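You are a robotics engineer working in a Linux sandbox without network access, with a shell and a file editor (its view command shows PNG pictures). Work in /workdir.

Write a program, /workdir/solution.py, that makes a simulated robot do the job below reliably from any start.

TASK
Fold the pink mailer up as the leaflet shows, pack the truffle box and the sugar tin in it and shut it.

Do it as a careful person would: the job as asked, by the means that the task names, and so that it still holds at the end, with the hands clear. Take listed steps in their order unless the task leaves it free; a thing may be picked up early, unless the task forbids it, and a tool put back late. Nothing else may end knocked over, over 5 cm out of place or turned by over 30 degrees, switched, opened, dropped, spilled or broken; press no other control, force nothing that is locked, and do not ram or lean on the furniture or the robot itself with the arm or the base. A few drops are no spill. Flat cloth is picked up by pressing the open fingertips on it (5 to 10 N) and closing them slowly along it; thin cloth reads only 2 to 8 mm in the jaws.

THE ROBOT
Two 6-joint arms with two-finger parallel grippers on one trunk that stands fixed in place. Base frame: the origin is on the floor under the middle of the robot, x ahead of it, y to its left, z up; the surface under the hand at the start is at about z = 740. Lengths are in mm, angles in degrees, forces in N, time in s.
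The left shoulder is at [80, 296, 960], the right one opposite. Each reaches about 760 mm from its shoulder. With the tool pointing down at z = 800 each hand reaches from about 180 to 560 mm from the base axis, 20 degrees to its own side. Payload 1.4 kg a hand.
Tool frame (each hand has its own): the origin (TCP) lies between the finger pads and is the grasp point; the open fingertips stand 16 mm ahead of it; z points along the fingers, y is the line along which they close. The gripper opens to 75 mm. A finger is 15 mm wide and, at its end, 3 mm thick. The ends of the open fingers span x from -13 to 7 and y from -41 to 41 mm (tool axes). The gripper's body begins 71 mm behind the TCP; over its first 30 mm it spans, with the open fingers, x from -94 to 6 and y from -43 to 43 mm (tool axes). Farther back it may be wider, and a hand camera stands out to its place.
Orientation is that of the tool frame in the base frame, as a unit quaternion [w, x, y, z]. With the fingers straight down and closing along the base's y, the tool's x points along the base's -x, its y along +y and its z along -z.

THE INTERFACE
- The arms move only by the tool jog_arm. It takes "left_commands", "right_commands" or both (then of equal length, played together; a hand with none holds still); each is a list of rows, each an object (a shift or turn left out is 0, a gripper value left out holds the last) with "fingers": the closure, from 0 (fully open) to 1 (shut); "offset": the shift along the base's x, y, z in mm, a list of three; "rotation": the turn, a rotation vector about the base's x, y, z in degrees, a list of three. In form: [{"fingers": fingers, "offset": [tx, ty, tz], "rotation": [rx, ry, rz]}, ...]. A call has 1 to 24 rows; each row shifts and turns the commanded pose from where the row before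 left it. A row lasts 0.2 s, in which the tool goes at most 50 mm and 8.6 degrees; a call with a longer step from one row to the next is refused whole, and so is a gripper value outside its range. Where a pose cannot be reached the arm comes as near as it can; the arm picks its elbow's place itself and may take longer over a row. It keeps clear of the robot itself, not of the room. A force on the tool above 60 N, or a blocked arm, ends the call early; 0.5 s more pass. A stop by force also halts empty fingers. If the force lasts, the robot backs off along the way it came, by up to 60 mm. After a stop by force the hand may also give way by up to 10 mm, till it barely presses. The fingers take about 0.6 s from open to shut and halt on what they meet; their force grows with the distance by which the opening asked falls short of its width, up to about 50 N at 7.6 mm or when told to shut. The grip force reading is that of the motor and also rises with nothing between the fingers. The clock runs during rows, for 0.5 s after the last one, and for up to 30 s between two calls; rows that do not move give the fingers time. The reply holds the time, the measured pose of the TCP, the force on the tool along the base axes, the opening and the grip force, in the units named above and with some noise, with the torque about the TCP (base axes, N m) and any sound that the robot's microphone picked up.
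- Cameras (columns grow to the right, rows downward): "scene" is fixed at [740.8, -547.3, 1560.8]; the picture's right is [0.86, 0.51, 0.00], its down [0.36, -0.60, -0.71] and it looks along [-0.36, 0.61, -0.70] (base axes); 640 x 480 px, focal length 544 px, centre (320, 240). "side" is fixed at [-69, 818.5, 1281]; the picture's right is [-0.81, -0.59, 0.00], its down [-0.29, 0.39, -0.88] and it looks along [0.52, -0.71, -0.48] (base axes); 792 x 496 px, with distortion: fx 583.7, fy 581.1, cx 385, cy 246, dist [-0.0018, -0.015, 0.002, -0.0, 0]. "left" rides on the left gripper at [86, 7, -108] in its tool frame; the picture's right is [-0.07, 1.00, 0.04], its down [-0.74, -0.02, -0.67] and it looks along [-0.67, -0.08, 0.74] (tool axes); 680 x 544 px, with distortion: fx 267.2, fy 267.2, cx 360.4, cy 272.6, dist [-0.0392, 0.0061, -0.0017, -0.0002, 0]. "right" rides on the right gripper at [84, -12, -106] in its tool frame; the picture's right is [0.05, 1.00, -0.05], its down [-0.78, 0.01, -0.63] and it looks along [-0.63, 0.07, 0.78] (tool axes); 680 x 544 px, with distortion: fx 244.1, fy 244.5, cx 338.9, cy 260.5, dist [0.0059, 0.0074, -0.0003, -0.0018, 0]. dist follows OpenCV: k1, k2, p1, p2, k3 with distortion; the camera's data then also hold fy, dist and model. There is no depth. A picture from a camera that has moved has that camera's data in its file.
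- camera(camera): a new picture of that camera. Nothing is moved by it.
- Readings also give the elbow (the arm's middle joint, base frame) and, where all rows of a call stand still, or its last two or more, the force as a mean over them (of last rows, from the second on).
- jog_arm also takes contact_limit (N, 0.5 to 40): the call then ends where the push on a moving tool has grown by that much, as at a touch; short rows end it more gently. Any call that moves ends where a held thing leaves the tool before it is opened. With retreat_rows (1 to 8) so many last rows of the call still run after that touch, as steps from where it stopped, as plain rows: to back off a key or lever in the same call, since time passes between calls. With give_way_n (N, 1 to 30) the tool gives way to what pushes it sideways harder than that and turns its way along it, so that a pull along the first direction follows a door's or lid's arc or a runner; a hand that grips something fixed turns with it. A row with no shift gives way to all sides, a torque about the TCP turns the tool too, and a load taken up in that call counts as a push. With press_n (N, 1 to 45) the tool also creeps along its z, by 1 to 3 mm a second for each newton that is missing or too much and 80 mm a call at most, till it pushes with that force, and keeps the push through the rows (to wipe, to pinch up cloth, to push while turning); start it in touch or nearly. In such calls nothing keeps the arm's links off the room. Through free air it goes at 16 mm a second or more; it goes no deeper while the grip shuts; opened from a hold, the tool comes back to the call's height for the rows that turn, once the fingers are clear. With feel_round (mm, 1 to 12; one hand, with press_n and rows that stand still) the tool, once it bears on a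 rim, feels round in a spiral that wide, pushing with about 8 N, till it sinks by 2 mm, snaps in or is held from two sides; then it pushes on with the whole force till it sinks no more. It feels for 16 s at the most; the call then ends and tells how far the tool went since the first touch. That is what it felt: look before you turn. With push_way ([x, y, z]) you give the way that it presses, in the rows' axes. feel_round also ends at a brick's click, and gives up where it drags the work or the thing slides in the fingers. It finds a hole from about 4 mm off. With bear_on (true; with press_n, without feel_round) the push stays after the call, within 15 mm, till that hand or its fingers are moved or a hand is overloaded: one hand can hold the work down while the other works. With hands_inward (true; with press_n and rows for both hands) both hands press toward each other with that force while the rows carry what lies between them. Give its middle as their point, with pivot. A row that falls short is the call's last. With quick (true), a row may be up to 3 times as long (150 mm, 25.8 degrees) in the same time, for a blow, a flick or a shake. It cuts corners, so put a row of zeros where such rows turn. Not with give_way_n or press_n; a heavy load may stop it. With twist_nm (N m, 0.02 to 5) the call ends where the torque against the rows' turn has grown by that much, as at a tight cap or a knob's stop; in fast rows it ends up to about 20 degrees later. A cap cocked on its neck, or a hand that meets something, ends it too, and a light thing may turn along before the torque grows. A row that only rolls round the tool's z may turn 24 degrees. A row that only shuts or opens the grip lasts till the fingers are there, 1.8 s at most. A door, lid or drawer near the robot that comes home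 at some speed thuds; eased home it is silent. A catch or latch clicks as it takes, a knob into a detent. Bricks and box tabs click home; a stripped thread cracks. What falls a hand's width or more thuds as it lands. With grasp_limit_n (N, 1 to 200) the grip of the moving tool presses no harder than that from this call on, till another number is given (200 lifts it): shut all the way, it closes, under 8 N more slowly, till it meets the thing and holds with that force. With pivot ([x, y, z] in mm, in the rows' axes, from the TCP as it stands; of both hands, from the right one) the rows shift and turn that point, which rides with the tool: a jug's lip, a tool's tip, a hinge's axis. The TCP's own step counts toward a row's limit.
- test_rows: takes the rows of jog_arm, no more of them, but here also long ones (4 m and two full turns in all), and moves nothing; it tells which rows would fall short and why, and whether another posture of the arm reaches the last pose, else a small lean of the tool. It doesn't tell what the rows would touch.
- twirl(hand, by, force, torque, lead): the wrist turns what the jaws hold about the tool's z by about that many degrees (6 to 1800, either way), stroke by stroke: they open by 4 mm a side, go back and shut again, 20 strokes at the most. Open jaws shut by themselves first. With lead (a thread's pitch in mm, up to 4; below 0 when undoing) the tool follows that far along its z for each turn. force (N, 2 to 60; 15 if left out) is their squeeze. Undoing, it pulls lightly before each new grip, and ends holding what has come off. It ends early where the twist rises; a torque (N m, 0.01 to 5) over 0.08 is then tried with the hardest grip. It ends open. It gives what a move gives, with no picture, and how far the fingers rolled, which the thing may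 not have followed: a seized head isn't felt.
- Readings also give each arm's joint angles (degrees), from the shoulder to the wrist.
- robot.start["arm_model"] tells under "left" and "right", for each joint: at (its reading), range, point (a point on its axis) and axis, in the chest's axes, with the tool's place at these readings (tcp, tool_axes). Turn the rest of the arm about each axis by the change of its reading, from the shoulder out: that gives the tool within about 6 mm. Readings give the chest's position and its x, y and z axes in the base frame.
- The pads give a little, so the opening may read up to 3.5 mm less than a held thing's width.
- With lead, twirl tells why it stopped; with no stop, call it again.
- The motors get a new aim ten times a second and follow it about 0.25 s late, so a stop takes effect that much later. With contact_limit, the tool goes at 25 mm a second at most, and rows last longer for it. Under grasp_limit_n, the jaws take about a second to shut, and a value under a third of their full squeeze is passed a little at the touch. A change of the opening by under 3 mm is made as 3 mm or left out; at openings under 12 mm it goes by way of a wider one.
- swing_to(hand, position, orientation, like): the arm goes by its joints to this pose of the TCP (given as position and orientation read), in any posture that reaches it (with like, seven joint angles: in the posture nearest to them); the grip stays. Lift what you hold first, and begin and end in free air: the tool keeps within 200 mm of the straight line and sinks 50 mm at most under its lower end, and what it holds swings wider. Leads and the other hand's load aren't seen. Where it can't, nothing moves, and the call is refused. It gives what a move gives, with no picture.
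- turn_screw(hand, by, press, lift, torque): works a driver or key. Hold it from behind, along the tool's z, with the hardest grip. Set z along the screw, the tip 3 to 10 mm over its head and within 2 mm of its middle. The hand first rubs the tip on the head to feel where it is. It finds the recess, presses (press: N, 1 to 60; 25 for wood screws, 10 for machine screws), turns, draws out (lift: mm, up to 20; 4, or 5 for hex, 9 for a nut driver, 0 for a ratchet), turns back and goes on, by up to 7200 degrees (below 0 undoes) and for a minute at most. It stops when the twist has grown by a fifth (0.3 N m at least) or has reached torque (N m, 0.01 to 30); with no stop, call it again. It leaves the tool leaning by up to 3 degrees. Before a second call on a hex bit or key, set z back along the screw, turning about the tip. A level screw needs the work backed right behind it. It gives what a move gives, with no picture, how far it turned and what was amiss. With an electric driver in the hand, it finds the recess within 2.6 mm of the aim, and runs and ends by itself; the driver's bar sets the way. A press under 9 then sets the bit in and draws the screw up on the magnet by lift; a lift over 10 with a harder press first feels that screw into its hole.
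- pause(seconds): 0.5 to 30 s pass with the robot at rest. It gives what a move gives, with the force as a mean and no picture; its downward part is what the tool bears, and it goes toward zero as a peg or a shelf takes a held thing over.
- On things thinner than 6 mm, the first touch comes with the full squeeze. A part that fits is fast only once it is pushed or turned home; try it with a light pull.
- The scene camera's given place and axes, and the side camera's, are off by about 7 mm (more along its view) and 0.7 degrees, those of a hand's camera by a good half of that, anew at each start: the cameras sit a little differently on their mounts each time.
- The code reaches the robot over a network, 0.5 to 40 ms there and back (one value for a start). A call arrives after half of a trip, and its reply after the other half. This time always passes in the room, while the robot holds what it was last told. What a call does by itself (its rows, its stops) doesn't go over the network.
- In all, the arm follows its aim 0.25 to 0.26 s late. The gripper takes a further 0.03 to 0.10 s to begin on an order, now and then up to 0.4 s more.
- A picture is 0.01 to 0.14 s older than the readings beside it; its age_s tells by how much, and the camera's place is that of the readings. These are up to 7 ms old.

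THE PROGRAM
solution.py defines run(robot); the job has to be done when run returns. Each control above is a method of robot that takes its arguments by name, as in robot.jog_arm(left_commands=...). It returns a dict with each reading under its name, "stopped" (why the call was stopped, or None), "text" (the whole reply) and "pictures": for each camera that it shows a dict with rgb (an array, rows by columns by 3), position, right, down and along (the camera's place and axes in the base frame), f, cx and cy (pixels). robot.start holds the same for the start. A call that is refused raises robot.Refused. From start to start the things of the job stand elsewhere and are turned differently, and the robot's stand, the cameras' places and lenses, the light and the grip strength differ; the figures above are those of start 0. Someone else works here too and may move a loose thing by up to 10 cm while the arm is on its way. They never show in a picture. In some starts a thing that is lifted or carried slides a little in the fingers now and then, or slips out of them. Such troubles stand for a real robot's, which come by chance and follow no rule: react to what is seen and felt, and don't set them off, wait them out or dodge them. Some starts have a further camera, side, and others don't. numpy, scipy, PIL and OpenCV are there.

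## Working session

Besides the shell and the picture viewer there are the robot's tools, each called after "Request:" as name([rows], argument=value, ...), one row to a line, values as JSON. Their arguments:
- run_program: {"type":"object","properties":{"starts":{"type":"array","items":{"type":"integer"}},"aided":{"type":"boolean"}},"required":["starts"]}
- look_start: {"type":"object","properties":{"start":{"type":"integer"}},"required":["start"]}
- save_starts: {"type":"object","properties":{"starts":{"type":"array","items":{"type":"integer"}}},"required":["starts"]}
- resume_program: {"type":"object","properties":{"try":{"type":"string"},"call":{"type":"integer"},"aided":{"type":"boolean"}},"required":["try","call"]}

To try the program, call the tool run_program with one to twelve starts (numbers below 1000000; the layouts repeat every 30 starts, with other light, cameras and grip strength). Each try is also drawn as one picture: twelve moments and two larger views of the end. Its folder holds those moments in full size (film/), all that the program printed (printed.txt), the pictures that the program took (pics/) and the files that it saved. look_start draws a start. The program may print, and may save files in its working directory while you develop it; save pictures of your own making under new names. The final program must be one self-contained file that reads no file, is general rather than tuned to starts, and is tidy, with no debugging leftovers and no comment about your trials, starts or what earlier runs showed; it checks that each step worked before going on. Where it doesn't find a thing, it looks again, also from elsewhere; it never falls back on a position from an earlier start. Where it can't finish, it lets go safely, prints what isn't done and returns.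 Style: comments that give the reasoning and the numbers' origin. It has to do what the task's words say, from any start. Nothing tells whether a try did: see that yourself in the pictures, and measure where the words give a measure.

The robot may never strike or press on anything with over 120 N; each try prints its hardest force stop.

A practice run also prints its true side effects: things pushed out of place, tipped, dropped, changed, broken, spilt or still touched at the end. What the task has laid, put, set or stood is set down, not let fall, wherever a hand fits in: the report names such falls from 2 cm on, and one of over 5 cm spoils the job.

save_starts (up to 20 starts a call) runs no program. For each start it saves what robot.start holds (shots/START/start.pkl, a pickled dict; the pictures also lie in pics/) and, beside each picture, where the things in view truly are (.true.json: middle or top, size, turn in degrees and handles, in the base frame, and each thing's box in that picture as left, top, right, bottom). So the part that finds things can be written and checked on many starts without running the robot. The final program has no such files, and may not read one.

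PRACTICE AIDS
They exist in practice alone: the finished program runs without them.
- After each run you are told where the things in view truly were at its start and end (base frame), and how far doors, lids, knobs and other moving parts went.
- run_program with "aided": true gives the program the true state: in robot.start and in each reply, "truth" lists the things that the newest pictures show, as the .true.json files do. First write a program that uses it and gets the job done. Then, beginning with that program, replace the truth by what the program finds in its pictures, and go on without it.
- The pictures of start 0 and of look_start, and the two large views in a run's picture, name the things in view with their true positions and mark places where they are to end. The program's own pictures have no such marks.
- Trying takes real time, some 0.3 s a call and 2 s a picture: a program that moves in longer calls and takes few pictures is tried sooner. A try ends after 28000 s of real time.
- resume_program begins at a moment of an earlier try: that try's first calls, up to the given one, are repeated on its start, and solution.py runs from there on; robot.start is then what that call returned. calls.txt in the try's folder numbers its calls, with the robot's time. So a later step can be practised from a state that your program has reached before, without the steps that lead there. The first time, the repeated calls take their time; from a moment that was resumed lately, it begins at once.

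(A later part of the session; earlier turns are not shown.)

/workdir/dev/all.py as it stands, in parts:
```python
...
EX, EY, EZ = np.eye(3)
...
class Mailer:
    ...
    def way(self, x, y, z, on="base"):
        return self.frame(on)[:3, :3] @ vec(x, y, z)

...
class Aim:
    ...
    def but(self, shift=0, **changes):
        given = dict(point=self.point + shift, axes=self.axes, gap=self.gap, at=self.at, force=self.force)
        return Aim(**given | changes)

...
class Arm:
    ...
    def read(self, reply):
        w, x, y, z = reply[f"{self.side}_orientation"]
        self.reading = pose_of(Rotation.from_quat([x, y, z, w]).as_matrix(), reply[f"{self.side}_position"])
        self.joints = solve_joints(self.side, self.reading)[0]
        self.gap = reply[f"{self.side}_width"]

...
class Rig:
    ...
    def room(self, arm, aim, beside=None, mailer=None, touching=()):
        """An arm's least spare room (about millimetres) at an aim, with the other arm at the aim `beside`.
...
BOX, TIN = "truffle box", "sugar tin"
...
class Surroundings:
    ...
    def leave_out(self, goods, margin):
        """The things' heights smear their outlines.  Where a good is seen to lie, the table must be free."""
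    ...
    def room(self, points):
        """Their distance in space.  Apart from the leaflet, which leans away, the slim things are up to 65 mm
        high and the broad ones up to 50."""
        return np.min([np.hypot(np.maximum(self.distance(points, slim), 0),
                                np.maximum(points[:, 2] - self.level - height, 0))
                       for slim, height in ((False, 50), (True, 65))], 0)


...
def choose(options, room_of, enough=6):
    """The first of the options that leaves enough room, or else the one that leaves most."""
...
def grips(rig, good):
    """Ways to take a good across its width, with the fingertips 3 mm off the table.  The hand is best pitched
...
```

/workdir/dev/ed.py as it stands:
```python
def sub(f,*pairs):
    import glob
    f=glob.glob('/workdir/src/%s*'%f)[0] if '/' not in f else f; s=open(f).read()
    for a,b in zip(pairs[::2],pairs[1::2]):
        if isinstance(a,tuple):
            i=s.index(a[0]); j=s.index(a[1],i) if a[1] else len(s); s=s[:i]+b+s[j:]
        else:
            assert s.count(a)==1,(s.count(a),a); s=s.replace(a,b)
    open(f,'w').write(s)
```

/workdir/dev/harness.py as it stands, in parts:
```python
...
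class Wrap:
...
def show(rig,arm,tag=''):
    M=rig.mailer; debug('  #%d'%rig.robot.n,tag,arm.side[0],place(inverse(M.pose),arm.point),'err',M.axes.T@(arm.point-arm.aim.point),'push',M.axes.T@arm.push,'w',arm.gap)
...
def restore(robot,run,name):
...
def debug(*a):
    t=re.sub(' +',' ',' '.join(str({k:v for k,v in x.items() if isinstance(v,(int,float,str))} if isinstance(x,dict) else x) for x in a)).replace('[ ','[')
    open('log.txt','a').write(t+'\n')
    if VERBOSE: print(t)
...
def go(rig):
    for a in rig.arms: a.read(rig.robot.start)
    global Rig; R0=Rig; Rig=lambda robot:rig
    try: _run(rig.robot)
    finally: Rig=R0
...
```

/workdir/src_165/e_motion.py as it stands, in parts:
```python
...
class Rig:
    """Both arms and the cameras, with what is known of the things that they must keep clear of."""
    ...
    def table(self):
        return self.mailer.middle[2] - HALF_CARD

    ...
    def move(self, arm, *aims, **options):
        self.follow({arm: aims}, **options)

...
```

View /workdir/dev/m.png

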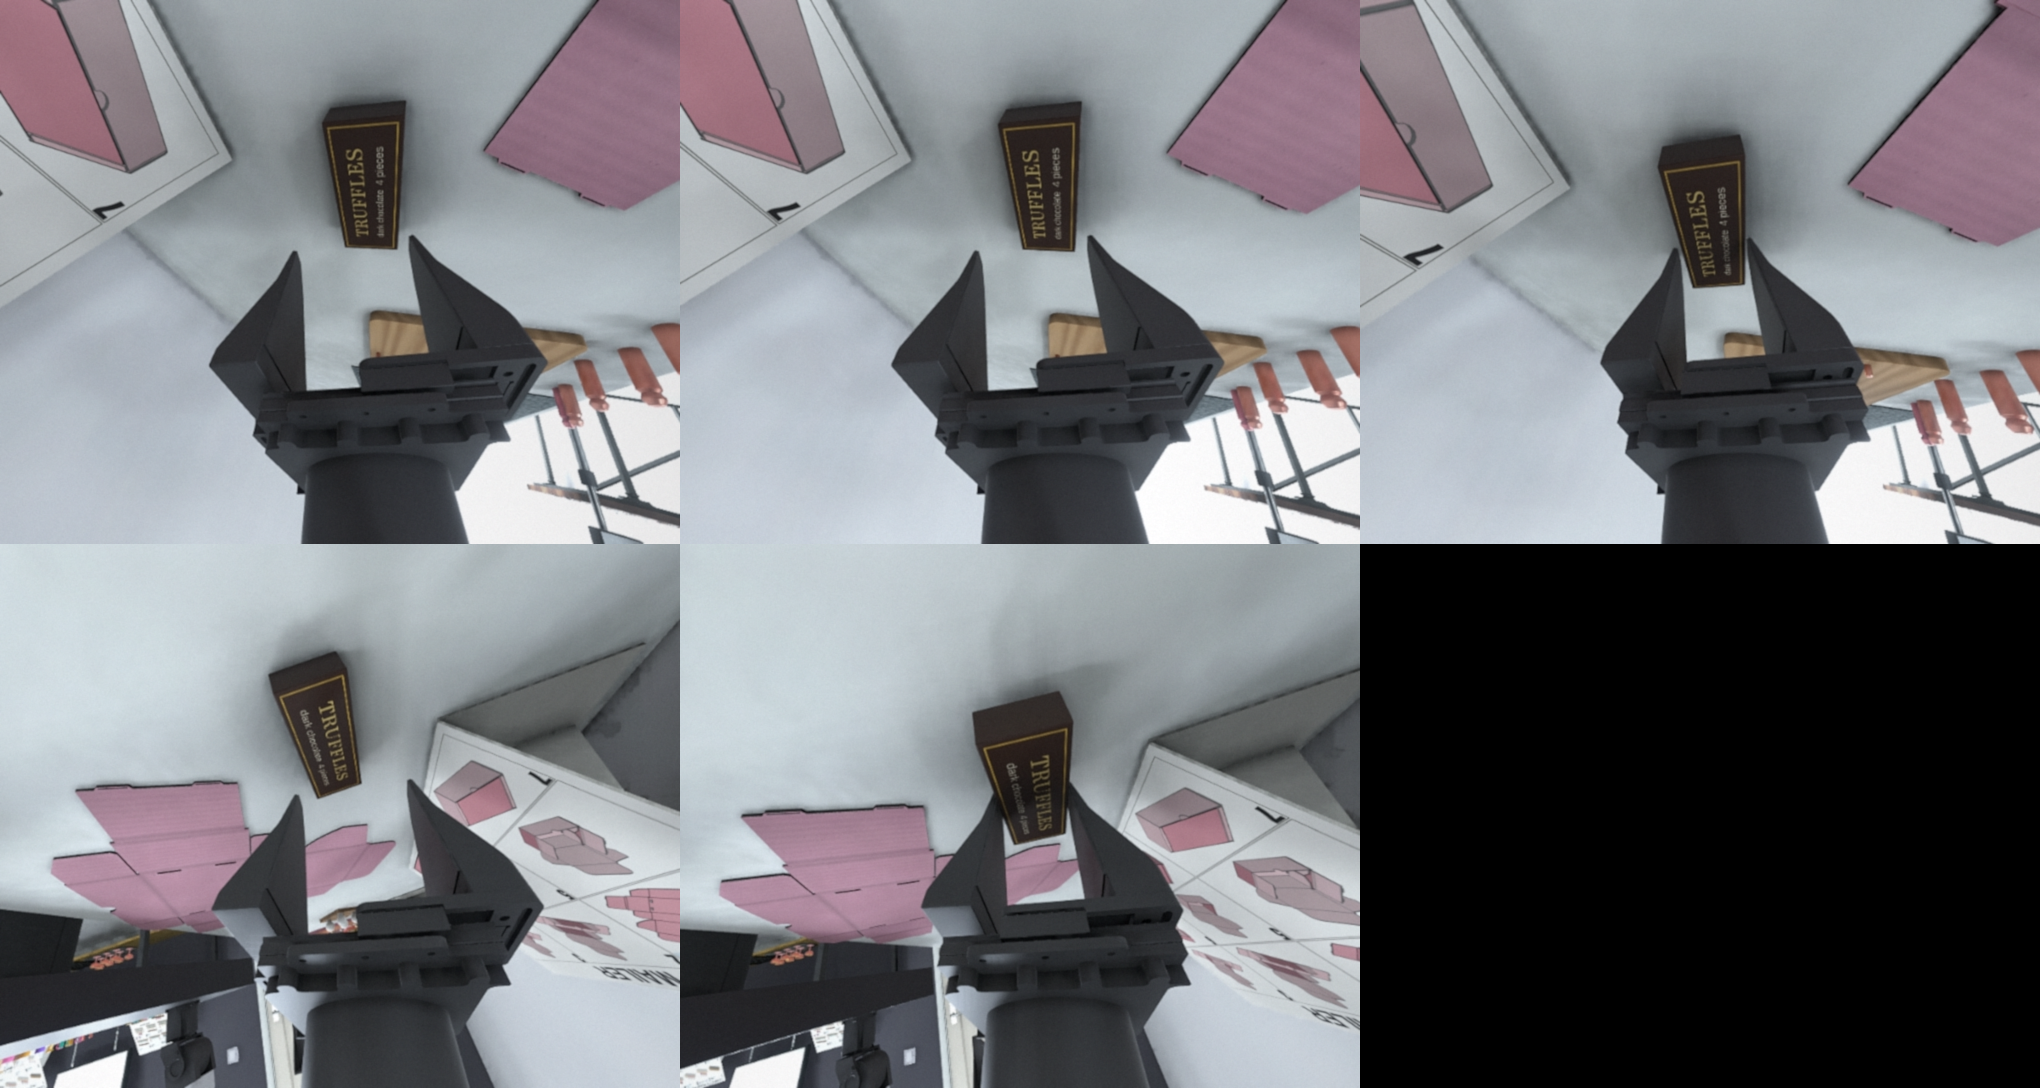

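```bash
cd /workdir; cp dev/final_165.py solution.py; md5sum solution.py; grep -n "def bring" -A62 src/e_motion.py; grep -n "def view" -A25 src/e_motion.py; grep -n "^class Good" -A110 src/*.py | cut -d- -f3-; cat dev/harness.py; cat dev/mk.sh; cat dev/fin.py
```

```text
3e1831a07bcf73667de280df089cff66  solution.py
295:    def bring(self, goals):
296-        """Takes the arms to their goals in turn.  The second first makes way if it has to."""
297-        (first, goal), *_ = goals.items()
298-        if self.room(first, goal, self.other(first).aim) < min(15, self.room(first, goal)):
299-            self.park(self.other(first))
300-        for arm, goal in goals.items():
301-            self.travel(arm, goal)
302-
303-    def parked(self, arm):
304-        return Aim((330, -340 * arm.sign, self.table + 200), tool_axes(180), arm.aim.gap)
305-
306-    def park(self, *arms):
307-        for arm in arms:
308-            if norm(place(arm.aim.pose, TIP) - self.parked(arm).point) > 20:
309-                self.travel(arm, self.parked(arm))
310-
311-    def fixed_view(self, name):
312-        """A fixed camera's picture, with its calibrated pose once that is known, and the arms masked."""
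313-        view = View(self.robot.camera(camera=name)["pictures"][name])
314-        if name in self.fixed_poses:
315-            view.pose, view.anchor, view.doubt = self.fixed_poses[name], self.mailer.middle, vec(1, 1, 1, 0.3, 0.3, 0.2)
316-        for arm in self.arms:
317-            view.hide(arm.shape_at(arm.aim)[0], RADII)
318-        return view
319-
320-    def all_views(self):
321-        return [*map(self.fixed_view, self.fixed_cameras), *map(self.view, self.arms)]
322-
323-    def view(self, arm):
324-        """A hand's picture, with the calibrated pose of its camera and the other arm masked."""
325-        view = View(self.robot.camera(camera=arm.side)["pictures"][arm.side])
326-        arm.correction = np.eye(4)
327-        view.side, view.joints, view.gap = arm.side, arm.joints, arm.gap
328-        view.mount = inverse(arm.reading) @ view.pose
329-        view.pose = arm.pose @ arm.calibration.mount(view.mount)
330-        view.anchor, view.doubt = arm.pose[:3, 3], vec(1.5, 1.5, 1.5, 0.35, 0.35, 0.35)
331-        view.hide(self.other(arm).shape_at(self.other(arm).aim)[0][GRIPPER:], RADII[GRIPPER:])
332-        return view
333-
334-
323:    def view(self, arm):
324-        """A hand's picture, with the calibrated pose of its camera and the other arm masked."""
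325-        view = View(self.robot.camera(camera=arm.side)["pictures"][arm.side])
326-        arm.correction = np.eye(4)
327-        view.side, view.joints, view.gap = arm.side, arm.joints, arm.gap
328-        view.mount = inverse(arm.reading) @ view.pose
329-        view.pose = arm.pose @ arm.calibration.mount(view.mount)
330-        view.anchor, view.doubt = arm.pose[:3, 3], vec(1.5, 1.5, 1.5, 0.35, 0.35, 0.35)
331-        view.hide(self.other(arm).shape_at(self.other(arm).aim)[0][GRIPPER:], RADII[GRIPPER:])
332-        return view
333-
334-
src/f_table.py:10:class Good:
    """The box or the tin, with its frame in the middle of its underside."""

    def __init__(self, name, size, pose):
        self.name, self.size, self.pose = name, size, pose
        rim = (COMPASS if name == TIN else COMPASS / np.abs(COMPASS).max(1, keepdims=True)) * size[:2] / 2
        self.corners = place(pose, [(*point, z) for z in (0, size[2]) for point in rim])
        self.middle = place(pose, size[2] / 2 * EZ)

    def carried(self, change):
        return Good(self.name, self.size, change @ self.pose)


def outlines_of(mask):
    outlines = cv2.findContours(mask, cv2.RETR_EXTERNAL, cv2.CHAIN_APPROX_SIMPLE)[0]
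    return [outline[:, 0] for outline in outlines if cv2.contourArea(outline) > 25]


def blobs(view, name):
    """Outlines of what is dark brown, for the box, or golden, for the tin."""
    red, green, blue = np.moveaxis(view.rgb, -1, 0)
    if name == BOX:
        brown = (red < 0.68) & (red > 1.06 * blue + 0.025) & (green > 0.94 * blue) & (red > 1.04 * green)
        # Wood is a yellower brown.  With and without it, one outline fits even if the box lies by a board.
        masks = (cv2.morphologyEx(cv2.medianBlur(mask.astype(np.uint8), 3), cv2.MORPH_CLOSE, disc(2))
                 for mask in (brown, brown & (green - blue < 0.6 * (red - green) + 0.01)))
        # Thin lines of that colour also run along the card's edges.
        return [outline for mask in masks for outline in outlines_of(
            cv2.morphologyEx(cv2.drawContours(mask, outlines_of(mask), -1, 1, -1), cv2.MORPH_OPEN, disc(3)))]
    # The rim behind the white label is thin and pale: it counts where it joins strong gold.
    yellowness = (1 - blue / green) * (red > 0.4) * (green > 0.55 * red) * (green < 1.02 * red)
    labels = cv2.connectedComponents(cv2.morphologyEx((yellowness > 0.1).astype(np.uint8), cv2.MORPH_CLOSE, disc(1)))[1]
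    return outlines_of(np.isin(labels, np.unique(labels[yellowness > 0.33])).astype(np.uint8))


def fit_good(view, outline, guess, doubt):
    """Shifts, turns and scales a good, each by about its doubt, to fit an outline.
    Gives the good and its miss as a share of the outline's size."""
    def changed(x):
        return Good(guess.name, guess.size * (1 + x[6] * doubt[6]), guess.pose @ motion(x[:6] * doubt[:6], np.zeros(3)))

    seen = (outline @ COMPASS.T).max(0) + 0.5
    fit = least_squares(lambda x: np.r_[(view.pixels(changed(x).corners) @ COMPASS.T).max(0) - seen, x],
                        np.zeros(7), max_nfev=12)
    return changed(fit.x), norm(fit.fun[:-7]) / math.sqrt(len(COMPASS)) / seen.mean()


def sightings(view, name, level):
    """What could be this good in a view, lying at this height, each with its miss.  The box may lie on its side."""
    for outline in blobs(view, name):
        on_top = view.on_level(outline, level + USUAL_SIZE[name][2] / 2)
        middle, sides, yaw = cv2.minAreaRect(on_top[:, :2].astype(np.float32))
        if 0.7 < max(sides) / USUAL_SIZE[name][0] < 2.2 and min(sides) > 18 and 150 < middle[0] < 900:
            pose = pose_of(rot_z(yaw + 90 * (sides[1] > sides[0])), (*middle, level))
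            for size in [USUAL_SIZE[name], USUAL_SIZE[name][[0, 2, 1]]][:1 + (name == BOX)]:
                good, miss = fit_good(view, outline, Good(name, size, pose), vec(20, 20, 0.01, 0.01, 0.01, 20, 0.1))
                if miss < 0.05 and 0.86 < good.size[0] / size[0] < 1.16:
                    yield good, miss
                    break


def find_good(views, name, level):
    """The sighting that most views agree with, or None.  A near view and a close fit count most."""
    found = [(good, 1 / ((miss + 0.02) * norm(view.eye - good.middle)))
             for view in views for good, miss in sightings(view, name, level)]
    scores = [own + sum(weight for other, weight in found if norm(other.middle - good.middle) < 20)
              for good, own in found]
    return found[int(np.argmax(scores))][0] if found else None


class Surroundings:
    """The table's front edge and the things that stand on it, other than the mailer and the goods.  Only what
    lies in the table's plane comes out in the same place when all views are projected on it."""

    def __init__(self, views, mailer, goods):
        self.level = mailer.middle[2] - HALF_CARD
        points = map_points(self.level)
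        bare = mailer.distance(points.reshape(-1, 3)).reshape(MAP_SHAPE) > 10
        layers = []
        for view in views:
            hidden, pixels = view.hidden.copy(), view.pixels(points)
            for good in goods:
                with_shadow = view.pixels(1.4 * good.corners - 0.4 * good.middle)
                cv2.fillConvexPoly(hidden, cv2.convexHull(with_shadow.astype(int)), 1)
            rgb = np.dstack([sample(channel, pixels) for channel in np.moveaxis(view.rgb, -1, 0)])
            rgb[(sample(hidden, pixels, 1) > 0.5) | ~bare] = np.nan
            layers.append([np.ptp(rgb, axis=-1) / rgb.max(-1), *np.gradient(np.log(rgb[..., 1]))])
        colourful, *slopes = np.ma.median(np.ma.masked_invalid(layers), 0).filled(0)

        things = cv2.morphologyEx((colourful > 0.25).astype(np.uint8), cv2.MORPH_OPEN, disc(1))
        empty = cv2.dilate(things, disc(2)) == 0
        self.edge, self.inward = self.front_edge(points, np.dstack(slopes) * empty[..., None])
        things = cv2.dilate(things * (self.inside(points) > 8), disc(1))
        # The leaflet's white foot shows only as a long edge that comes near its coloured drawings.
        edges = (np.hypot(*slopes) > 0.05) & (self.inside(points) > 250)
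        _, labels, sizes, _ = cv2.connectedComponentsWithStats(cv2.dilate(edges.astype(np.uint8), disc(1)))
        near = np.unique(labels[edges & (cv2.dilate(things, disc(20)) > 0)])
        self.things = things | edges & np.isin(labels, near[sizes[near, cv2.CC_STAT_WIDTH] * MAP_CELL > 150])
        self.leave_out(goods, 20)

    def leave_out(self, goods, margin):
        """The things' heights smear their outlines.  Where a good is seen to lie, the table must be free."""
        covered = np.zeros_like(self.things)
        for good in goods:
            cv2.fillConvexPoly(covered, cv2.convexHull(map_pixels(good.corners).round().astype(int)), 1)
        self.things[cv2.dilate(covered, disc(round(margin / MAP_CELL))) > 0] = 0
        slim = self.things * (1 - cv2.dilate(cv2.erode(self.things, disc(6)), disc(11)))
        self.clear, self.clear_of_slim = (cv2.distanceTransform(1 - mask, cv2.DIST_L2, 5) * MAP_CELL
                                          for mask in (self.things, slim))

    @staticmethod
# ---- development harness (not part of the final program) ----
import pickle, os, time, traceback
np.set_printoptions(precision=1,suppress=True,linewidth=200)
SHORT={p.name:''.join(w[0] for w in p.name.split()) for p in PANELS}
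class Wrap:
    def __init__(s,robot,n=0): s.r=robot; s.start=robot.start; s.Refused=robot.Refused; s.n=n; s.truth={}; s.pics=[]; s.t=0
    def __getattr__(s,k):
        def f(**kw):
            s.n+=1; r=getattr(s.r,k)(**kw); s.t=r.get('t',s.t)
            if k=='camera': s.truth.update({t['name']:t for t in r.get('truth') or []}); s.pic=r['pictures'][kw['camera']]
            for l in r['text'].split('\n'):
                if not l.startswith(('left_','right_','chest','t:')): open('texts.txt','a').write('%d %s\n'%(s.n,l[:300]))
                if re.search('sound|short|click|heard|thud|microph',l): debug('  #%d'%s.n,l[:200])
            return r
        return f
QUIET=()
FMT='%s=%.0f'
def angs(d): return ' '.join(FMT%(SHORT[k],v) for k,v in d.items() if abs(v)>.7 and SHORT[k] not in QUIET)
def truth(rig,*cams,tag='',use=False,keep=False):
    R=rig.robot
    if R.start.get('truth') is None: return {}
    if cams and not keep: R.truth={}
    for c in cams: R.camera(camera=c); cv2.imwrite('p%03d_%s.jpg'%(R.n,c),np.asarray(R.pic['rgb'],np.uint8)[...,::-1])
    m=R.truth.get('pink mailer'); A={p.name:R.truth['pink mailer '+p.name]['now'] for p in PANELS[1:] if 'pink mailer '+p.name in R.truth}
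    if m: debug('  #%d TRUE'%R.n,tag,[int(v) for v in m['centre']],int(m['yaw']),m['tilt'] or '',angs(A))
    if use: rig.mailer=rig.mailer.folded(A)
    return A
def show(rig,arm,tag=''):
    M=rig.mailer; debug('  #%d'%rig.robot.n,tag,arm.side[0],place(inverse(M.pose),arm.point),'err',M.axes.T@(arm.point-arm.aim.point),'push',M.axes.T@arm.push,'w',arm.gap)
_look=look
def tangles(R): return {p.name:R.truth['pink mailer '+p.name]['now'] for p in PANELS[1:] if 'pink mailer '+p.name in R.truth}
def look(rig,*arms,**kw):
    R=rig.robot; R.truth={}; guess=rig.mailer; got=[]
    def spy(f):
        def g(a):
            v=f(a); got.append(({**R.pic,'rgb':cv2.imencode('.png',np.asarray(R.pic['rgb'],np.uint8),[cv2.IMWRITE_PNG_COMPRESSION,1])[1]},getattr(a,'side',None),v.pose,v.anchor,np.packbits(v.hidden))); return v
        return g
    rig.view,rig.fixed_view=spy(rig.view),spy(rig.fixed_view); r=0
    try: r=_look(rig,*arms,**kw)
    finally:
        del rig.view,rig.fixed_view
        pickle.dump(dict(views=got,pose=guess.pose,angles=guess.angles,kw=kw,truth=R.truth,out=(rig.mailer.pose,rig.mailer.angles)),open('look%03d.pkl'%R.n,'wb'))
        M=rig.mailer; T=M.folded(tangles(R))
        debug('#%d look'%R.n,''.join(a.side[0] for a in arms),M.middle[:2],'%.1f'%heading(M.axes[:,0]),*['%s=%.0f'%(SHORT[k],M.bend(k))+('(%+.0f)'%(M.bend(k)-T.bend(k)) if R.truth else '') for k in kw.get('creases') or {}])
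    return r
def pack_state(o):
    if isinstance(o,(list,tuple)): return type(o)(pack_state(x) for x in o)
    if isinstance(o,dict): return {k:pack_state(v) for k,v in o.items()}
    if type(o).__name__ in globals() and hasattr(o,'__dict__'): return {'__cls':type(o).__name__,**{k:pack_state(v) for k,v in o.__dict__.items() if k not in('robot','arms','shapes')}}
    return o
def unpack_state(o):
    if isinstance(o,(list,tuple)): return type(o)(unpack_state(x) for x in o)
    if isinstance(o,dict):
        d={k:unpack_state(v) for k,v in o.items() if k!='__cls'}
        if '__cls' not in o: return d
        x=object.__new__(globals()[o['__cls']]); x.__dict__.update(d)
        if o['__cls']=='Aim': x.shapes={}
        if o['__cls']=='Mailer': x.__init__(x.pose,x.angles)
        return x
    return o
def save(rig,name):
    pickle.dump((rig.robot.n,pack_state(rig)),open('ck_%s.pkl'%name,'wb')); open('cks.txt','a').write('%s %d %.0f\n'%(name,rig.robot.n,rig.robot.t))
def restore(robot,run,name):
    import glob
    n,st=pickle.load(open(glob.glob('/workdir/runs/%s/ck_%s.pkl'%(run+'*'*(run[-1]!='/'),name))[0],'rb')); rig=unpack_state(st); rig.arms=[rig.left,rig.right]
    for a in rig.arms: a.__dict__.setdefault('load',None)
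    for k,v in dict(surroundings=None,goods={},packed={},dropped={},latched=[],attempt=0,felt_lid=0,fixed_poses={}).items(): rig.__dict__.setdefault(k,v)
    if rig.surroundings: rig.surroundings.__dict__.setdefault('clear_of_slim',rig.surroundings.clear+200)
    if rig.surroundings: rig.surroundings.__dict__.setdefault('things',(rig.surroundings.clear==0).astype(np.uint8))
    if robot: rig.robot=Wrap(robot,n)
    return rig
VERBOSE=False
def debug(*a):
    t=re.sub(' +',' ',' '.join(str({k:v for k,v in x.items() if isinstance(v,(int,float,str))} if isinstance(x,dict) else x) for x in a)).replace('[ ','[')
    open('log.txt','a').write(t+'\n')
    if VERBOSE: print(t)
def note(*a): open('notes.txt','a').write(' '.join(str({k:v for k,v in x.items() if isinstance(v,(int,float,str))} if isinstance(x,dict) else x) for x in a)+'\n')
_Step=Step.__init__
def _si(s,text,action,is_done,creases=()):
    def act():
        rig=action.args[0]; name=''.join(w[0] for w in text.split() if w!='the'); debug('==',text,rig.attempt)
        try: action()
        finally:
            if rig.robot.start.get('truth') is not None: truth(rig,'scene',keep=True)
        save(rig,name+(str(rig.attempt) if rig.attempt else ''))
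        if not is_done(): print('not done:',text,angs({k:rig.mailer.angles[k] for k in creases}))
        if name==UNTIL: raise SystemExit(0)
    _Step(s,text,act,is_done,creases)
Step.__init__=_si; UNTIL=None
_survey=survey
def survey(rig):
    if rig.surroundings is None: _survey(rig); save(rig,'cal')
def go(rig):
    for a in rig.arms: a.read(rig.robot.start)
    global Rig; R0=Rig; Rig=lambda robot:rig
    try: _run(rig.robot)
    finally: Rig=R0
_Tr=Trouble.__init__
def _ti(s,t): _Tr(s,t); debug('TROUBLE',t,*[f.name for f in traceback.extract_stack()[-7:-1]])
Trouble.__init__=_ti
def bname(i):
    n=len(FINGER_BALLS)
    if i<FINGERS: return 'f(%d,%d)'%(FINGER_BALLS[i%n,0],FINGER_BALLS[i%n,2])
    if i<GRIPPER: return 'h(%d,%d)'%(HAND_BALLS[i-FINGERS,0],HAND_BALLS[i-FINGERS,2])
    return 'link%d'%(i-len(RADII))
def why(rig,aims,M=None,touching=(),lim=10):
    M=M or rig.mailer; out=[]; sh=[a.shape_at(b) for a,b in aims.items()]
    for (c,told,own),al,(a,aim) in zip(sh,(touching,()),aims.items()):
        s=a.side[0]; w=a.joints_for(aim); out+=[(own,s+' own %s'%np.round(w[0]+w[1]).astype(int))]
        d=(c[:,2]-RADII)[FINGERS:]-rig.table-8; out+=[(d.min(),s+' table '+bname(d.argmin()+FINGERS))]
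        for p in PANELS:
            d=M.distance(c,[n for n in PANEL if n!=p.name])-RADII; d[FINGERS:]-=3; d[:FINGERS]*=2
            if p.name in [*M.lying(),*al]: d[:FINGERS]=99
            out+=[(d.min(),s+' %s %s'%(SHORT[p.name],bname(d.argmin())))]
    if len(sh)==2:
        for k in (0,1):
            d=cdist(sh[0][k],sh[1][k])-RADII-RADII[:,None]-(3,22)[k]
            if k: d[:GRIPPER,:GRIPPER]=99
            i,j=np.unravel_index(d.argmin(),d.shape); out+=[(d.min(),'arms %s %s'%(bname(i),bname(j)))]
    return '; '.join('%.0f %s'%o for o in sorted(out)[:3] if o[0]<lim)
def whys(rig,arm,stroke,touching,hold=None,lim=8):
    last=None
    for i,(aim,st) in enumerate(stroke):
        w=why(rig,{arm:aim,**({rig.other(arm):hold} if hold else {})},st,touching,lim)
        if w and w!=last: print(' ',i,w)
        last=w
def explain(room,option):
    import sys
    f=sys._getframe(2).f_locals; debug('   room %.0f'%room,sys._getframe(2).f_code.co_name)
    if 'holder' not in f: return
    rig,arm=f['rig'],f['arm']
    if option is None: return
    plan,_,above,hold=option; W=[(why(rig,{arm:aim,rig.other(arm):braced(hold,aim)},st,f['touching'],6),i) for i,(aim,st) in enumerate(plan(rig.mailer))]
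    W+=[(why(rig,{arm:aim,rig.other(arm):above},st,f['touching'],6),'above') for aim,st in coarse_first(plan(rig.mailer))[:2]]
    W=[(w,str(i)) for w,i in W]
    debug('  ',min(((int(w.split()[0]),i,w) for w,i in W if w),default='')[1:],place(inverse(rig.mailer.pose),hold.point)[:2],rig.mailer.axes.T@hold.axes[:,2]*10)
def explain_travel(rig,arm,best,a,b):
    if best[1] is None: return debug('   travel: none',a,b)
    o=rig.other(arm); r=[rig.room(arm,x,o.aim) for x in best[1]]; i=int(np.argmin(r))
    debug('   travel %s %.0f ends %.0f %.0f at %d/%d'%(arm.side[0],best[0],a,b,i,len(r)),why(rig,{arm:best[1][i],o:o.aim},None,(),max(r[i]+3,3)))
_run=run
def run(robot):
    try: main(robot)
    except Exception as e: print('FAIL',repr(e),[(f.name,f.lineno) for f in traceback.extract_tb(e.__traceback__)][2:]); raise SystemExit(1)
CHUNK=0
_work=work
def work(rig,arm,*aims,**o):
    if len(aims)<10 or not CHUNK: return _work(rig,arm,*aims,**o)
    for i in range(0,len(aims),CHUNK):
        _work(rig,arm,*aims[i:i+CHUNK],**o); show(rig,arm); truth(rig,arm.side,*CAMS)
CAMS=()
_View=View.__init__
def _vi(s,p): _View(s,p); s.pic=p
View.__init__=_vi
def dump_views(name,views,**extra):
    pickle.dump(dict(views=[({**v.pic,'rgb':cv2.imencode('.png',np.asarray(v.pic['rgb'],np.uint8))[1]},getattr(v,'side',None),v.pose,v.anchor,np.packbits(v.hidden)) for v in views],**extra),open(name,'wb'))
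def load_views(f):
    d=pickle.load(open(f,'rb')); V=[]
    for p,side,pose,anchor,hid in d['views']:
        v=View({**p,'rgb':cv2.imdecode(p['rgb'],1)}); v.side,v.pose,v.anchor=side,pose,anchor; v.hidden=np.unpackbits(hid)[:v.hidden.size].reshape(v.hidden.shape)
        v.doubt=vec(1.5,1.5,1.5,.35,.35,.35) if side else vec(1,1,1,.3,.3,.2)
        V.append(v)
    return V,d
def seen(rig,arm,tag=''):
    "true tool pose relative to the mailer, from the hand's picture"
    v=rig.view(arm); v.doubt=v.doubt*4; M=rig.mailer.folded({p.name:rig.robot.truth['pink mailer '+p.name]['now'] for p in PANELS[1:] if 'pink mailer '+p.name in rig.robot.truth})
    s=[fit_mailer([v],M,.01) for _ in range(2)][-1][1]; T=inverse(M.pose)@v.pose@inverse(arm.calibration.mount(v.mount)); A=inverse(M.pose)@arm.aim.pose
    print('  #%d'%rig.robot.n,tag,'seen',place(T,arm.aim.at),'rot',change_between(A,T)[3:],'%.2f'%s,'est',place(inverse(M.pose),arm.point),'push',M.axes.T@arm.push,angs(M.angles))
def seen(rig,arm,tag='',_s=seen):
    c=arm.correction; _s(rig,arm,tag); arm.correction=c
def auto(robot,*cands):
    "restores the checkpoint whose arms stand as the robot's do now"
    import glob
    best=None
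    for c in cands:
        for f in glob.glob('/workdir/runs/%s*/ck_%s.pkl'%tuple(c.split(':'))):
            rig=restore(robot,f.split('/')[-2]+'/../'+f.split('/')[-2],f.split('ck_')[-1][:-4]) if 0 else None
            n,st=pickle.load(open(f,'rb')); d=sum(norm(st[s]['reading'][:3,3]-robot.start[s+'_position']) for s in SIDES)
            if best is None or d<best[0]: best=(d,f)
    assert best[0]<6,best
    return restore(robot,best[1].split('/')[-2]+'/',best[1].split('ck_')[-1][:-4])
#!/bin/bash
cd /workdir; cat src/*.py dev/harness.py dev/seq.py dev/e.py > solution.py; python -m py_compile solution.py
import glob,re
s='\n\n\n'.join(open(f).read().strip('\n') for f in sorted(glob.glob('/workdir/src/*.py')))+'\n'
s=re.sub(r'(?m)^ *(if [^:\n]*: )?(debug|note|show|truth|explain|explain_travel)\(.*\n','',s)
s=re.sub(r'(?s)    @property\n    def push\(self\):.*?\n\n','',s,1)
open('/workdir/solution.py','w').write(s); compile(s,'s','exec')
print(len(s.split('\n')),[l for l in s.split('\n') if re.search(r'debug|truth|CHUNK|show\(|note\(|\.push\b',l)])
```

```bash
cd /workdir/dev; grep -n "^PAD\|^TIP\|PAD *=\|USUAL_SIZE *=" ../src/*.py; grep -n "^def choose" -A28 ../src/*.py | cut -d- -f3-; cat > q.py <<'EOF'
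exec(open('use.py').read())
fs={}
for f in sorted(glob.glob('/workdir/runs/*/ck_cal.pkl'),key=lambda f:int(f.split('/')[-2].split('_')[0])):
    s=int(f.split('/')[-2].split('start')[1]); fs.setdefault(s%30,[]).append(f)
for L in sorted(fs):
  for f in fs[L][-2:]:
    try:
        rig=restore(None,f.split('/')[-2]+'/','cal'); good=rig.goods[BOX]
        rig.surroundings.leave_out([good],4)
        try:
            arm,grip=choose(grips(rig,good),lambda way:(rig.room(way[0],way[1].but(up*EZ),touching=[BOX]) for up in (0,50)))
            t=math.degrees(math.asin(grip.axes[2,1]))
            print(L,f.split('/')[-2],good.middle,good.size,arm.side,'tilt %.0f'%t,'room %.0f'%min(rig.room(arm,grip.but(up*EZ),touching=[BOX]) for up in (0,50)))
        except Trouble: print(L,f.split('/')[-2],good.middle,'PULL')
    except Exception as e: print(L,f,repr(e))
EOF
time python q.py
```

```text
../src/d_calibration.py:7:TIP_CORNER = vec(6.5, 1.7, 15.7)  # The fingertip's corner that the camera sees; y from the finger's inner face.
../src/e_motion.py:10:TIP = vec(2, 0, 16)  # the middle of the fingers' ends
../src/e_motion.py:11:PAD = vec(1, 0, 8)  # where shut jaws bear on card
../src/f_table.py:6:USUAL_SIZE = {BOX: vec(105, 46, 22), TIN: vec(52.5, 52.5, 19)}  # from pictures; they vary by up to 9 %
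../src/h_strokes.py:7:def choose(options, room_of, enough=6):
    """The first of the options that leaves enough room, or else the one that leaves most."""
    best = (-np.inf, None)
    for option in options:
        least = np.inf
        for room in room_of(option):
            least = min(least, room)
            if least <= best[0]:
                break
        best = max(best, (least, option), key=lambda entry: entry[0])
        if best[0] >= enough:
            break
    explain(*best) if best[0] < enough else 0
    if best[0] < -4:
        raise Trouble("the hands find no room")
    return best[1]


def presses(rig, arm, point, force, gap):
    """Ways for a hand to press the card down with both fingertips at a point."""
    for lean, turn in itertools.product((15, 28, 40), (0, 25, -25, 45, -45, 75, -75)):
        toward = heading(arm_root(arm.side) - point) + turn
        press = Aim(point, tool_axes(toward, lean * vec(cos(toward), sin(toward))), gap, (6.5, 0, 16), -force * EZ)
        if rig.room(arm, press) > 0:
            yield press


def floor_holds(rig, arm, stages, rows=(0, 12, 24, -20, 33), columns=(0, 20, -20, 45, -45, 70, -70), gaps=(40, 70)):
    """Holds on the flat card, each after the aim that leads to it.  Those near the line of the stroke's push
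0 142_start60 [396.2 504.3 749.4] [105.8  46.4  22.2] left tilt 13 room 0
0 158_start210 [395.9 505.2 749.9] [104.5  45.8  21.9] left tilt 13 room 1
1 142_start91 [507.8 357.2 750.1] [95.9 42.  20.1] left tilt 13 room -3
1 158_start211 [504.1 362.8 750. ] [91.4 40.1 19.2] left tilt 13 room 1
2 133_start62 [479.1 499.1 752.4] [94.8 41.5 19.9] left tilt 0 room 19
2 158_start212 [476.  496.3 753. ] [96.3 42.2 20.2] left tilt 0 room 21
3 142_start93 [471.  416.9 751.5] [92.9 40.7 19.5] left tilt 0 room 24
3 158_start213 [471.5 414.7 751.4] [95.  41.6 19.9] left tilt 0 room 24
4 142_start94 [288.1 254.1 741.6] [94.7 41.5 19.8] left tilt 0 room 7
4 158_start214 [288.2 255.2 741.9] [94.7 41.5 19.8] left tilt 0 room 8
5 142_start65 [437.9 258.6 744.6] [97.1 42.5 20.3] left tilt 0 room 36
5 158_start215 [435.3 259.3 744.5] [99.2 43.5 20.8] left tilt 0 room 34
6 142_start66 [339.8 318.9 751.2] [94.6 41.5 19.8] left tilt 0 room 22
6 158_start216 [340.3 318.8 751.2] [94.4 41.4 19.8] left tilt 0 room 22
7 142_start67 [647.2 118.9 749.6] [99.6 43.6 20.9] left tilt 0 room 23
7 158_start217 [645.7 117.8 749.7] [101.   44.2  21.2] left tilt 0 room 23
8 142_start98 [580.3 423.4 759.8] [95.7 41.9 20. ] left tilt 0 room 9
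8 158_start218 [578.8 420.4 759.3] [92.1 40.3 19.3] left tilt 0 room 8
9 142_start69 [460.5 535.2 746.9] [106.   46.4  22.2] left tilt 0 room 24
9 158_start219 [462.1 536.3 746.8] [105.6  46.3  22.1] left tilt 0 room 24
10 142_start70 [536.2 440.3 747.1] [95.3 41.7 20. ] left tilt 0 room 62
10 158_start220 [535.  440.9 747.3] [96.6 42.3 20.2] left tilt 0 room 62
11 151_start71 [639.5 374.8 755.8] [105.8  46.3  22.2] left tilt 0 room 8
11 158_start221 [640.3 372.7 755.7] [104.7  45.8  21.9] left tilt 0 room 7
12 133_start72 [330.  350.3 744.3] [101.   44.2  21.2] left tilt 0 room 21
12 151_start102 [329.6 350.5 744.4] [99.6 43.6 20.9] left tilt 0 room 21
13 122_start43 [494.7 503.9 747. ] [104.5  45.8  21.9] left tilt 0 room 62
13 151_start73 [494.2 505.9 746.9] [105.2  46.1  22. ] left tilt 0 room 62
14 124_start44 [412.8 396.2 755.7] [105.6  46.2  22.1] left tilt 0 room 9
14 151_start74 [412.7 396.1 755.9] [105.1  46.   22. ] left tilt 0 room 9
15 124_start105 [712.3 404.6 753.2] PULL
15 151_start135 [712.9 406.2 753.1] PULL
16 122_start76 [252.2 483.6 749.7] [96.9 42.4 20.3] left tilt 0 room 28
16 133_start16 [248.9 487.6 750.3] [99.4 43.5 20.8] left tilt 0 room 23
17 122_start47 [399.4 233.3 758.5] [105.4  46.2  22.1] left tilt 0 room 35
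17 151_start77 [400.6 232.3 758. ] [103.2  45.2  21.6] left tilt 0 room 34
18 133_start48 [444.7 438.9 742.4] [96.  42.1 20.1] left tilt 0 room 35
18 151_start108 [445.  438.6 741.9] [95.7 41.9 20.1] left tilt 0 room 36
19 151_start79 [492.4 223.  749.2] [101.8  44.6  21.3] left tilt 0 room 53
19 164_start229 [491.9 225.3 750.3] [108.   47.3  22.6] left tilt 0 room 52
20 117_start20 [339.6 366.9 748.9] [101.7  44.5  21.3] left tilt 0 room 6
20 133_start50 [338.7 366.9 748.5] [101.1  44.3  21.2] left tilt 0 room 9
21 124_start81 [544.4 302.1 753.8] [94.7 41.5 19.8] left tilt 0 room 8
21 151_start111 [543.6 302.  753.9] [95.2 41.7 19.9] left tilt 0 room 6
22 122_start52 [606.8 133.3 749.7] [101.9  44.6  21.3] left tilt -13 room 9
22 151_start82 [605.7 133.7 749.7] [102.   44.7  21.4] left tilt -13 room 10
23 117_start23 [445.2 416.1 747.7] [98.  42.9 20.5] left tilt 0 room 60
23 133_start53 [450.6 401.7 749.4] [98.8 43.3 20.7] left tilt 0 room 57
24 117_start24 [318.6 487.1 757.7] [94.7 41.5 19.8] left tilt 0 room 17
24 133_start54 [333.7 481.3 756.9] [95.  41.6 19.9] left tilt 0 room 17
25 122_start55 [554.2 290.2 755.3] [99.6 43.6 20.9] left tilt 0 room 34
25 151_start85 [555.2 298.6 755.7] [96.6 42.3 20.2] left tilt 0 room 30
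26 133_start26 [463.  481.  748.8] [109.6  48.   23. ] left tilt 0 room 62
26 155_start206 [465.1 481.8 748.6] [104.9  45.9  22. ] left tilt 0 room 62
27 122_start57 [471.  417.9 748.5] [107.6  47.1  22.5] left tilt 0 room 22
27 151_start87 [469.8 419.  748.6] [107.2  47.   22.5] left tilt 0 room 20
28 121_start58 [560.1 211.9 754.5] [100.9  44.2  21.1] left tilt 0 room 62
28 133_start28 [560.2 217.5 754.5] [104.3  45.7  21.9] left tilt 0 room 62
29 118_start59 [598.2 485.8 749. ] [95.9 42.  20.1] left tilt 13 room 9
29 133_start29 [598.4 486.6 748. ] [95.7 41.9 20.1] left tilt 13 room 5
real	0m1.749s
user	0m1.538s
sys	0m0.120s
```

```bash
cd /workdir/dev; grep -n "^class Aim" -A40 ../src/e_motion.py | cut -d- -f2-; cat > p.py <<'EOF'
from ed import sub
sub('j1', """        rig.move(arm, grip.but(35 * EZ), grip, speed=12)
""", """        # Of tilted jaws the upper finger barely reaches below the good's top, unless the lower one bears on the table.
        low = grip.but(-4 * EZ, force=-1.5 * EZ) if abs(grip.axes[2, 1]) > sin(3) else grip
        rig.move(arm, grip.but(35 * EZ), low, speed=12)
""", """            rig.move(arm, grip.but(gap=0), rest=6,""", """            rig.move(arm, low.but(gap=0), rest=6,""",
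"""            debug("width", arm.gap)
""", """            show(rig, arm)
""")
sub('e_', """        self.clicks, self.latched, self.attempt = 0, [], 0
""", """        self.clicks, self.cracks, self.latched, self.attempt = 0, 0, [], 0
""", """        self.clicks += reply["text"].count("click")
""", """        self.clicks += reply["text"].count("click")
        self.cracks += reply["text"].count("crack")
""")
sub('m_', """        print(f"The hands could not be taken clear: {trouble}.")
""", """        print(f"The hands could not be taken clear: {trouble}.")
    if rig.cracks:
        print("A crack was heard on the way, so something may be broken.")
""")
EOF
python p.py; cat > e.py <<'EOF'
_set_aside=set_aside
def set_aside(rig,name,taken):
    _set_aside(rig,name,taken)
    if name==BOX: raise SystemExit(0)
def main(robot): go(Rig(Wrap(robot)))
EOF
./mk.sh; grep -l crack /workdir/runs/*/texts.txt | head
```

```text
15:class Aim:
    """A waypoint: the tool point `at` lies at `point` and pushes with `force`; the jaws are `gap` apart."""

    def __init__(self, point, axes, gap, at=TIP, force=(0, 0, 0)):
        self.point, self.axes, self.gap = vec(*point), axes, gap
        self.at, self.force = vec(*at), vec(*force)
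        self.pose = pose_of(axes, self.point - axes @ self.at)
        self.shapes = {}

    def but(self, shift=0, **changes):
        given = dict(point=self.point + shift, axes=self.axes, gap=self.gap, at=self.at, force=self.force)
        return Aim(**given | changes)

    def slack(self, shift=0):
        return self.but(shift, force=(0, 0, 0))

    def carried(self, change):
        turn = change[:3, :3]
        return self.but(point=place(change, self.point), axes=turn @ self.axes, force=turn @ self.force)

    def toward(self, other, share):
        def mix(first, second):
            return first + (second - first) * share

        gap = mix(self.gap, other.gap)
        return Aim(mix(place(self.pose, other.at), other.point),
                   rot(rotvec_of(other.axes @ self.axes.T) * share) @ self.axes,
                   gap if abs(gap - other.gap) > JAW_STEP else other.gap, other.at, mix(self.force, other.force))


def tool_axes(camera_heading, lean=(0, 0)):
    """Fingers down, the camera toward a heading, then the wrist leant by so many degrees along x and y."""
    return rot((-lean[1], lean[0], 0)) @ rot_z(camera_heading) @ np.diag([1.0, -1, -1])


def balls(*stations):
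    """A row of touching balls through stations (x, y, z, radius)."""
    return np.vstack([steps(vec(*a), vec(*b), max(4, 0.4 * (a[3] + b[3]))) for a, b in zip(stations, stations[1:])])


# The robot's shape as balls, from the given sizes and from pictures.  A finger is a three-cornered
```

Request:
run_program(starts=[232,52])

```text
start 232: the program ran to its end; ended at 182 s after 94 calls; force stops 0; side effects: gift truffles broken; picture: runs/175_start232/film.png
truly, at the start (base frame, mm): pink mailer middle [360.0, -45.0, 742.0], turned -123.0 degrees; truffle box middle [605.0, 130.0, 751.0], turned -99.0 degrees; pink mailer inside top [363.0, -47.0, 743.0], turned -123.0 degrees; sugar tin middle [360.0, -307.0, 749.0], turned 114.0 degrees; copper post middle [364.0, 464.0, 771.0], turned -46.0 degrees; copper post middle [338.0, 412.0, 771.0], turned 0.0 degrees; copper post middle [347.0, 583.0, 771.0], turned -8.0 degrees; copper post middle [338.0, 348.0, 771.0], turned -9.0 degrees; white globe middle [375.0, -547.0, 765.0], turned 34.0 degrees; battery middle [221.0, -631.0, 755.0], turned -49.0 degrees; napkin holder middle [540.0, 479.0, 755.0], turned -100.0 degrees; battery rest middle [205.0, -645.0, 748.0], turned -49.0 degrees; battery middle [190.0, -658.0, 755.0], turned -49.0 degrees; white globe middle [425.0, -514.0, 765.0], turned 34.0 degrees; white globe middle [408.0, -597.0, 765.0], turned 34.0 degrees; globe holder middle [417.0, -555.0, 746.0], turned -56.0 degrees
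truly, at the end (base frame, mm): pink mailer middle [360.0, -45.0, 742.0], turned -123.0 degrees; truffle box middle [518.0, 257.0, 751.0], turned -157.0 degrees; pink mailer inside top [363.0, -47.0, 743.0], turned -123.0 degrees; sugar tin middle [360.0, -307.0, 749.0], turned 114.0 degrees; pink mailer left inner wall middle [469.0, 123.0, 742.0], turned to -0.0 degrees (shut 90.0, open 0.0); pink mailer left wall top middle [449.0, 93.0, 742.0], turned to -0.0 degrees (shut 90.0, open 0.0); copper post middle [338.0, 348.0, 771.0], turned -9.0 degrees; napkin holder middle [540.0, 479.0, 755.0], turned -100.0 degrees; pink mailer left outer wall middle [429.0, 62.0, 742.0], turned to 0.0 degrees (shut 90.0, open 0.0); copper post middle [338.0, 412.0, 771.0], turned 0.0 degrees; pink mailer left front ear middle [347.0, 103.0, 742.0], turned to 0.0 degrees (shut 90.0, open 0.0); copper post middle [364.0, 464.0, 771.0], turned -46.0 degrees; pink mailer right inner wall middle [250.0, -212.0, 742.0], turned to -0.0 degrees (shut 90.0, open 0.0); pink mailer right back ear middle [372.0, -192.0, 742.0], turned to 0.0 degrees (shut 90.0, open 0.0); pink mailer right lid wing middle [455.0, -235.0, 742.0], turned to 0.0 degrees (shut 90.0, open 0.0); pink mailer left back ear middle [500.0, 3.0, 742.0], turned to 0.0 degrees (shut 90.0, open 0.0)
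truly, parts that move: pink mailer right back ear turns from 90 (shut) to 0 (open) degrees: 0 at the start, 0 to 0 on the way, 0 at the end; pink mailer right inner wall turns from 90 (shut) to 0 (open) degrees: 0 at the start, 0 to 0 on the way, -0 at the end; pink mailer right lid wing turns from 90 (shut) to 0 (open) degrees: 0 at the start, 0 to 0 on the way, 0 at the end; pink mailer right wall top turns from 90 (shut) to 0 (open) degrees: 0 at the start, 0 to 0 on the way, -0 at the end; pink mailer right outer wall turns from 90 (shut) to 0 (open) degrees: -0 at the start, -0 to -0 on the way, 0 at the end; pink mailer left front ear turns from 90 (shut) to 0 (open) degrees: -0 at the start, -0 to -0 on the way, 0 at the end; pink mailer front wall turns from 90 (shut) to 0 (open) degrees: 0 at the start, 0 to 0 on the way, 0 at the end; pink mailer left outer wall turns from 90 (shut) to 0 (open) degrees: -0 at the start, -0 to -0 on the way, 0 at the end
Could not lift the left back ear: a move ended early: stopped in row 2 (left hand): the held thing left the tool; the commanded pose is now the measured one.

start 52: the program ran to its end; ended at 148 s after 76 calls; force stops 0; side effects: none; picture: runs/175_start52/film.png
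truly, at the start (base frame, mm): pink mailer middle [360.0, -45.0, 742.0], turned -123.0 degrees; truffle box middle [605.0, 130.0, 751.0], turned -99.0 degrees; pink mailer inside top [363.0, -47.0, 743.0], turned -123.0 degrees; sugar tin middle [360.0, -307.0, 749.0], turned 114.0 degrees; copper post middle [338.0, 412.0, 771.0], turned 0.0 degrees; copper post middle [364.0, 464.0, 771.0], turned -46.0 degrees; copper post middle [338.0, 348.0, 771.0], turned -9.0 degrees; pink mailer right back ear middle [372.0, -192.0, 742.0], turned to 0.0 degrees (shut 90.0, open 0.0); pink mailer right wall top middle [270.0, -182.0, 742.0], turned to 0.0 degrees (shut 90.0, open 0.0); pink mailer right inner wall middle [250.0, -212.0, 742.0], turned to 0.0 degrees (shut 90.0, open 0.0); pink mailer right outer wall middle [290.0, -151.0, 742.0], turned to -0.0 degrees (shut 90.0, open 0.0); copper post middle [347.0, 583.0, 771.0], turned -8.0 degrees; pink mailer right lid wing middle [455.0, -235.0, 742.0], turned to 0.0 degrees (shut 90.0, open 0.0); pink mailer right front ear middle [220.0, -92.0, 742.0], turned to -0.0 degrees (shut 90.0, open 0.0); pink mailer back wall middle [437.0, -95.0, 742.0], turned to -0.0 degrees (shut 90.0, open 0.0); pink mailer lid middle [513.0, -145.0, 742.0], turned to -0.0 degrees (shut 90.0, open 0.0)
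truly, at the end (base frame, mm): pink mailer middle [360.0, -45.0, 742.0], turned -123.0 degrees; truffle box middle [505.0, 256.0, 751.0], turned -157.0 degrees; pink mailer inside top [363.0, -47.0, 743.0], turned -123.0 degrees; sugar tin middle [360.0, -307.0, 749.0], turned 114.0 degrees; pink mailer left inner wall middle [469.0, 123.0, 742.0], turned to -0.0 degrees (shut 90.0, open 0.0); pink mailer left wall top middle [449.0, 93.0, 742.0], turned to -0.0 degrees (shut 90.0, open 0.0); copper post middle [338.0, 348.0, 771.0], turned -9.0 degrees; pink mailer left outer wall middle [429.0, 62.0, 742.0], turned to 0.0 degrees (shut 90.0, open 0.0); pink mailer left front ear middle [347.0, 103.0, 742.0], turned to 0.0 degrees (shut 90.0, open 0.0); napkin holder middle [540.0, 479.0, 755.0], turned -100.0 degrees; copper post middle [338.0, 412.0, 771.0], turned 0.0 degrees; copper post middle [364.0, 464.0, 771.0], turned -46.0 degrees; pink mailer right inner wall middle [250.0, -212.0, 742.0], turned to -0.0 degrees (shut 90.0, open 0.0); pink mailer left back ear middle [499.0, 3.0, 742.0], turned to 0.0 degrees (shut 90.0, open 0.0); pink mailer right back ear middle [372.0, -192.0, 742.0], turned to 0.0 degrees (shut 90.0, open 0.0); pink mailer right lid wing middle [455.0, -235.0, 742.0], turned to 0.0 degrees (shut 90.0, open 0.0)
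truly, parts that move: pink mailer right back ear turns from 90 (shut) to 0 (open) degrees: 0 at the start, 0 to 0 on the way, 0 at the end; pink mailer right wall top turns from 90 (shut) to 0 (open) degrees: 0 at the start, 0 to 0 on the way, -0 at the end; pink mailer right inner wall turns from 90 (shut) to 0 (open) degrees: 0 at the start, 0 to 0 on the way, -0 at the end; pink mailer right outer wall turns from 90 (shut) to 0 (open) degrees: -0 at the start, -0 to -0 on the way, 0 at the end; pink mailer right lid wing turns from 90 (shut) to 0 (open) degrees: 0 at the start, 0 to 0 on the way, 0 at the end; pink mailer right front ear turns from 90 (shut) to 0 (open) degrees: -0 at the start, -0 to -0 on the way, 0 at the end; pink mailer back wall turns from 90 (shut) to 0 (open) degrees: -0 at the start, -0 to -0 on the way, -0 at the end; pink mailer lid turns from 90 (shut) to 0 (open) degrees: -0 at the start, -0 to -0 on the way, 0 at the end
```

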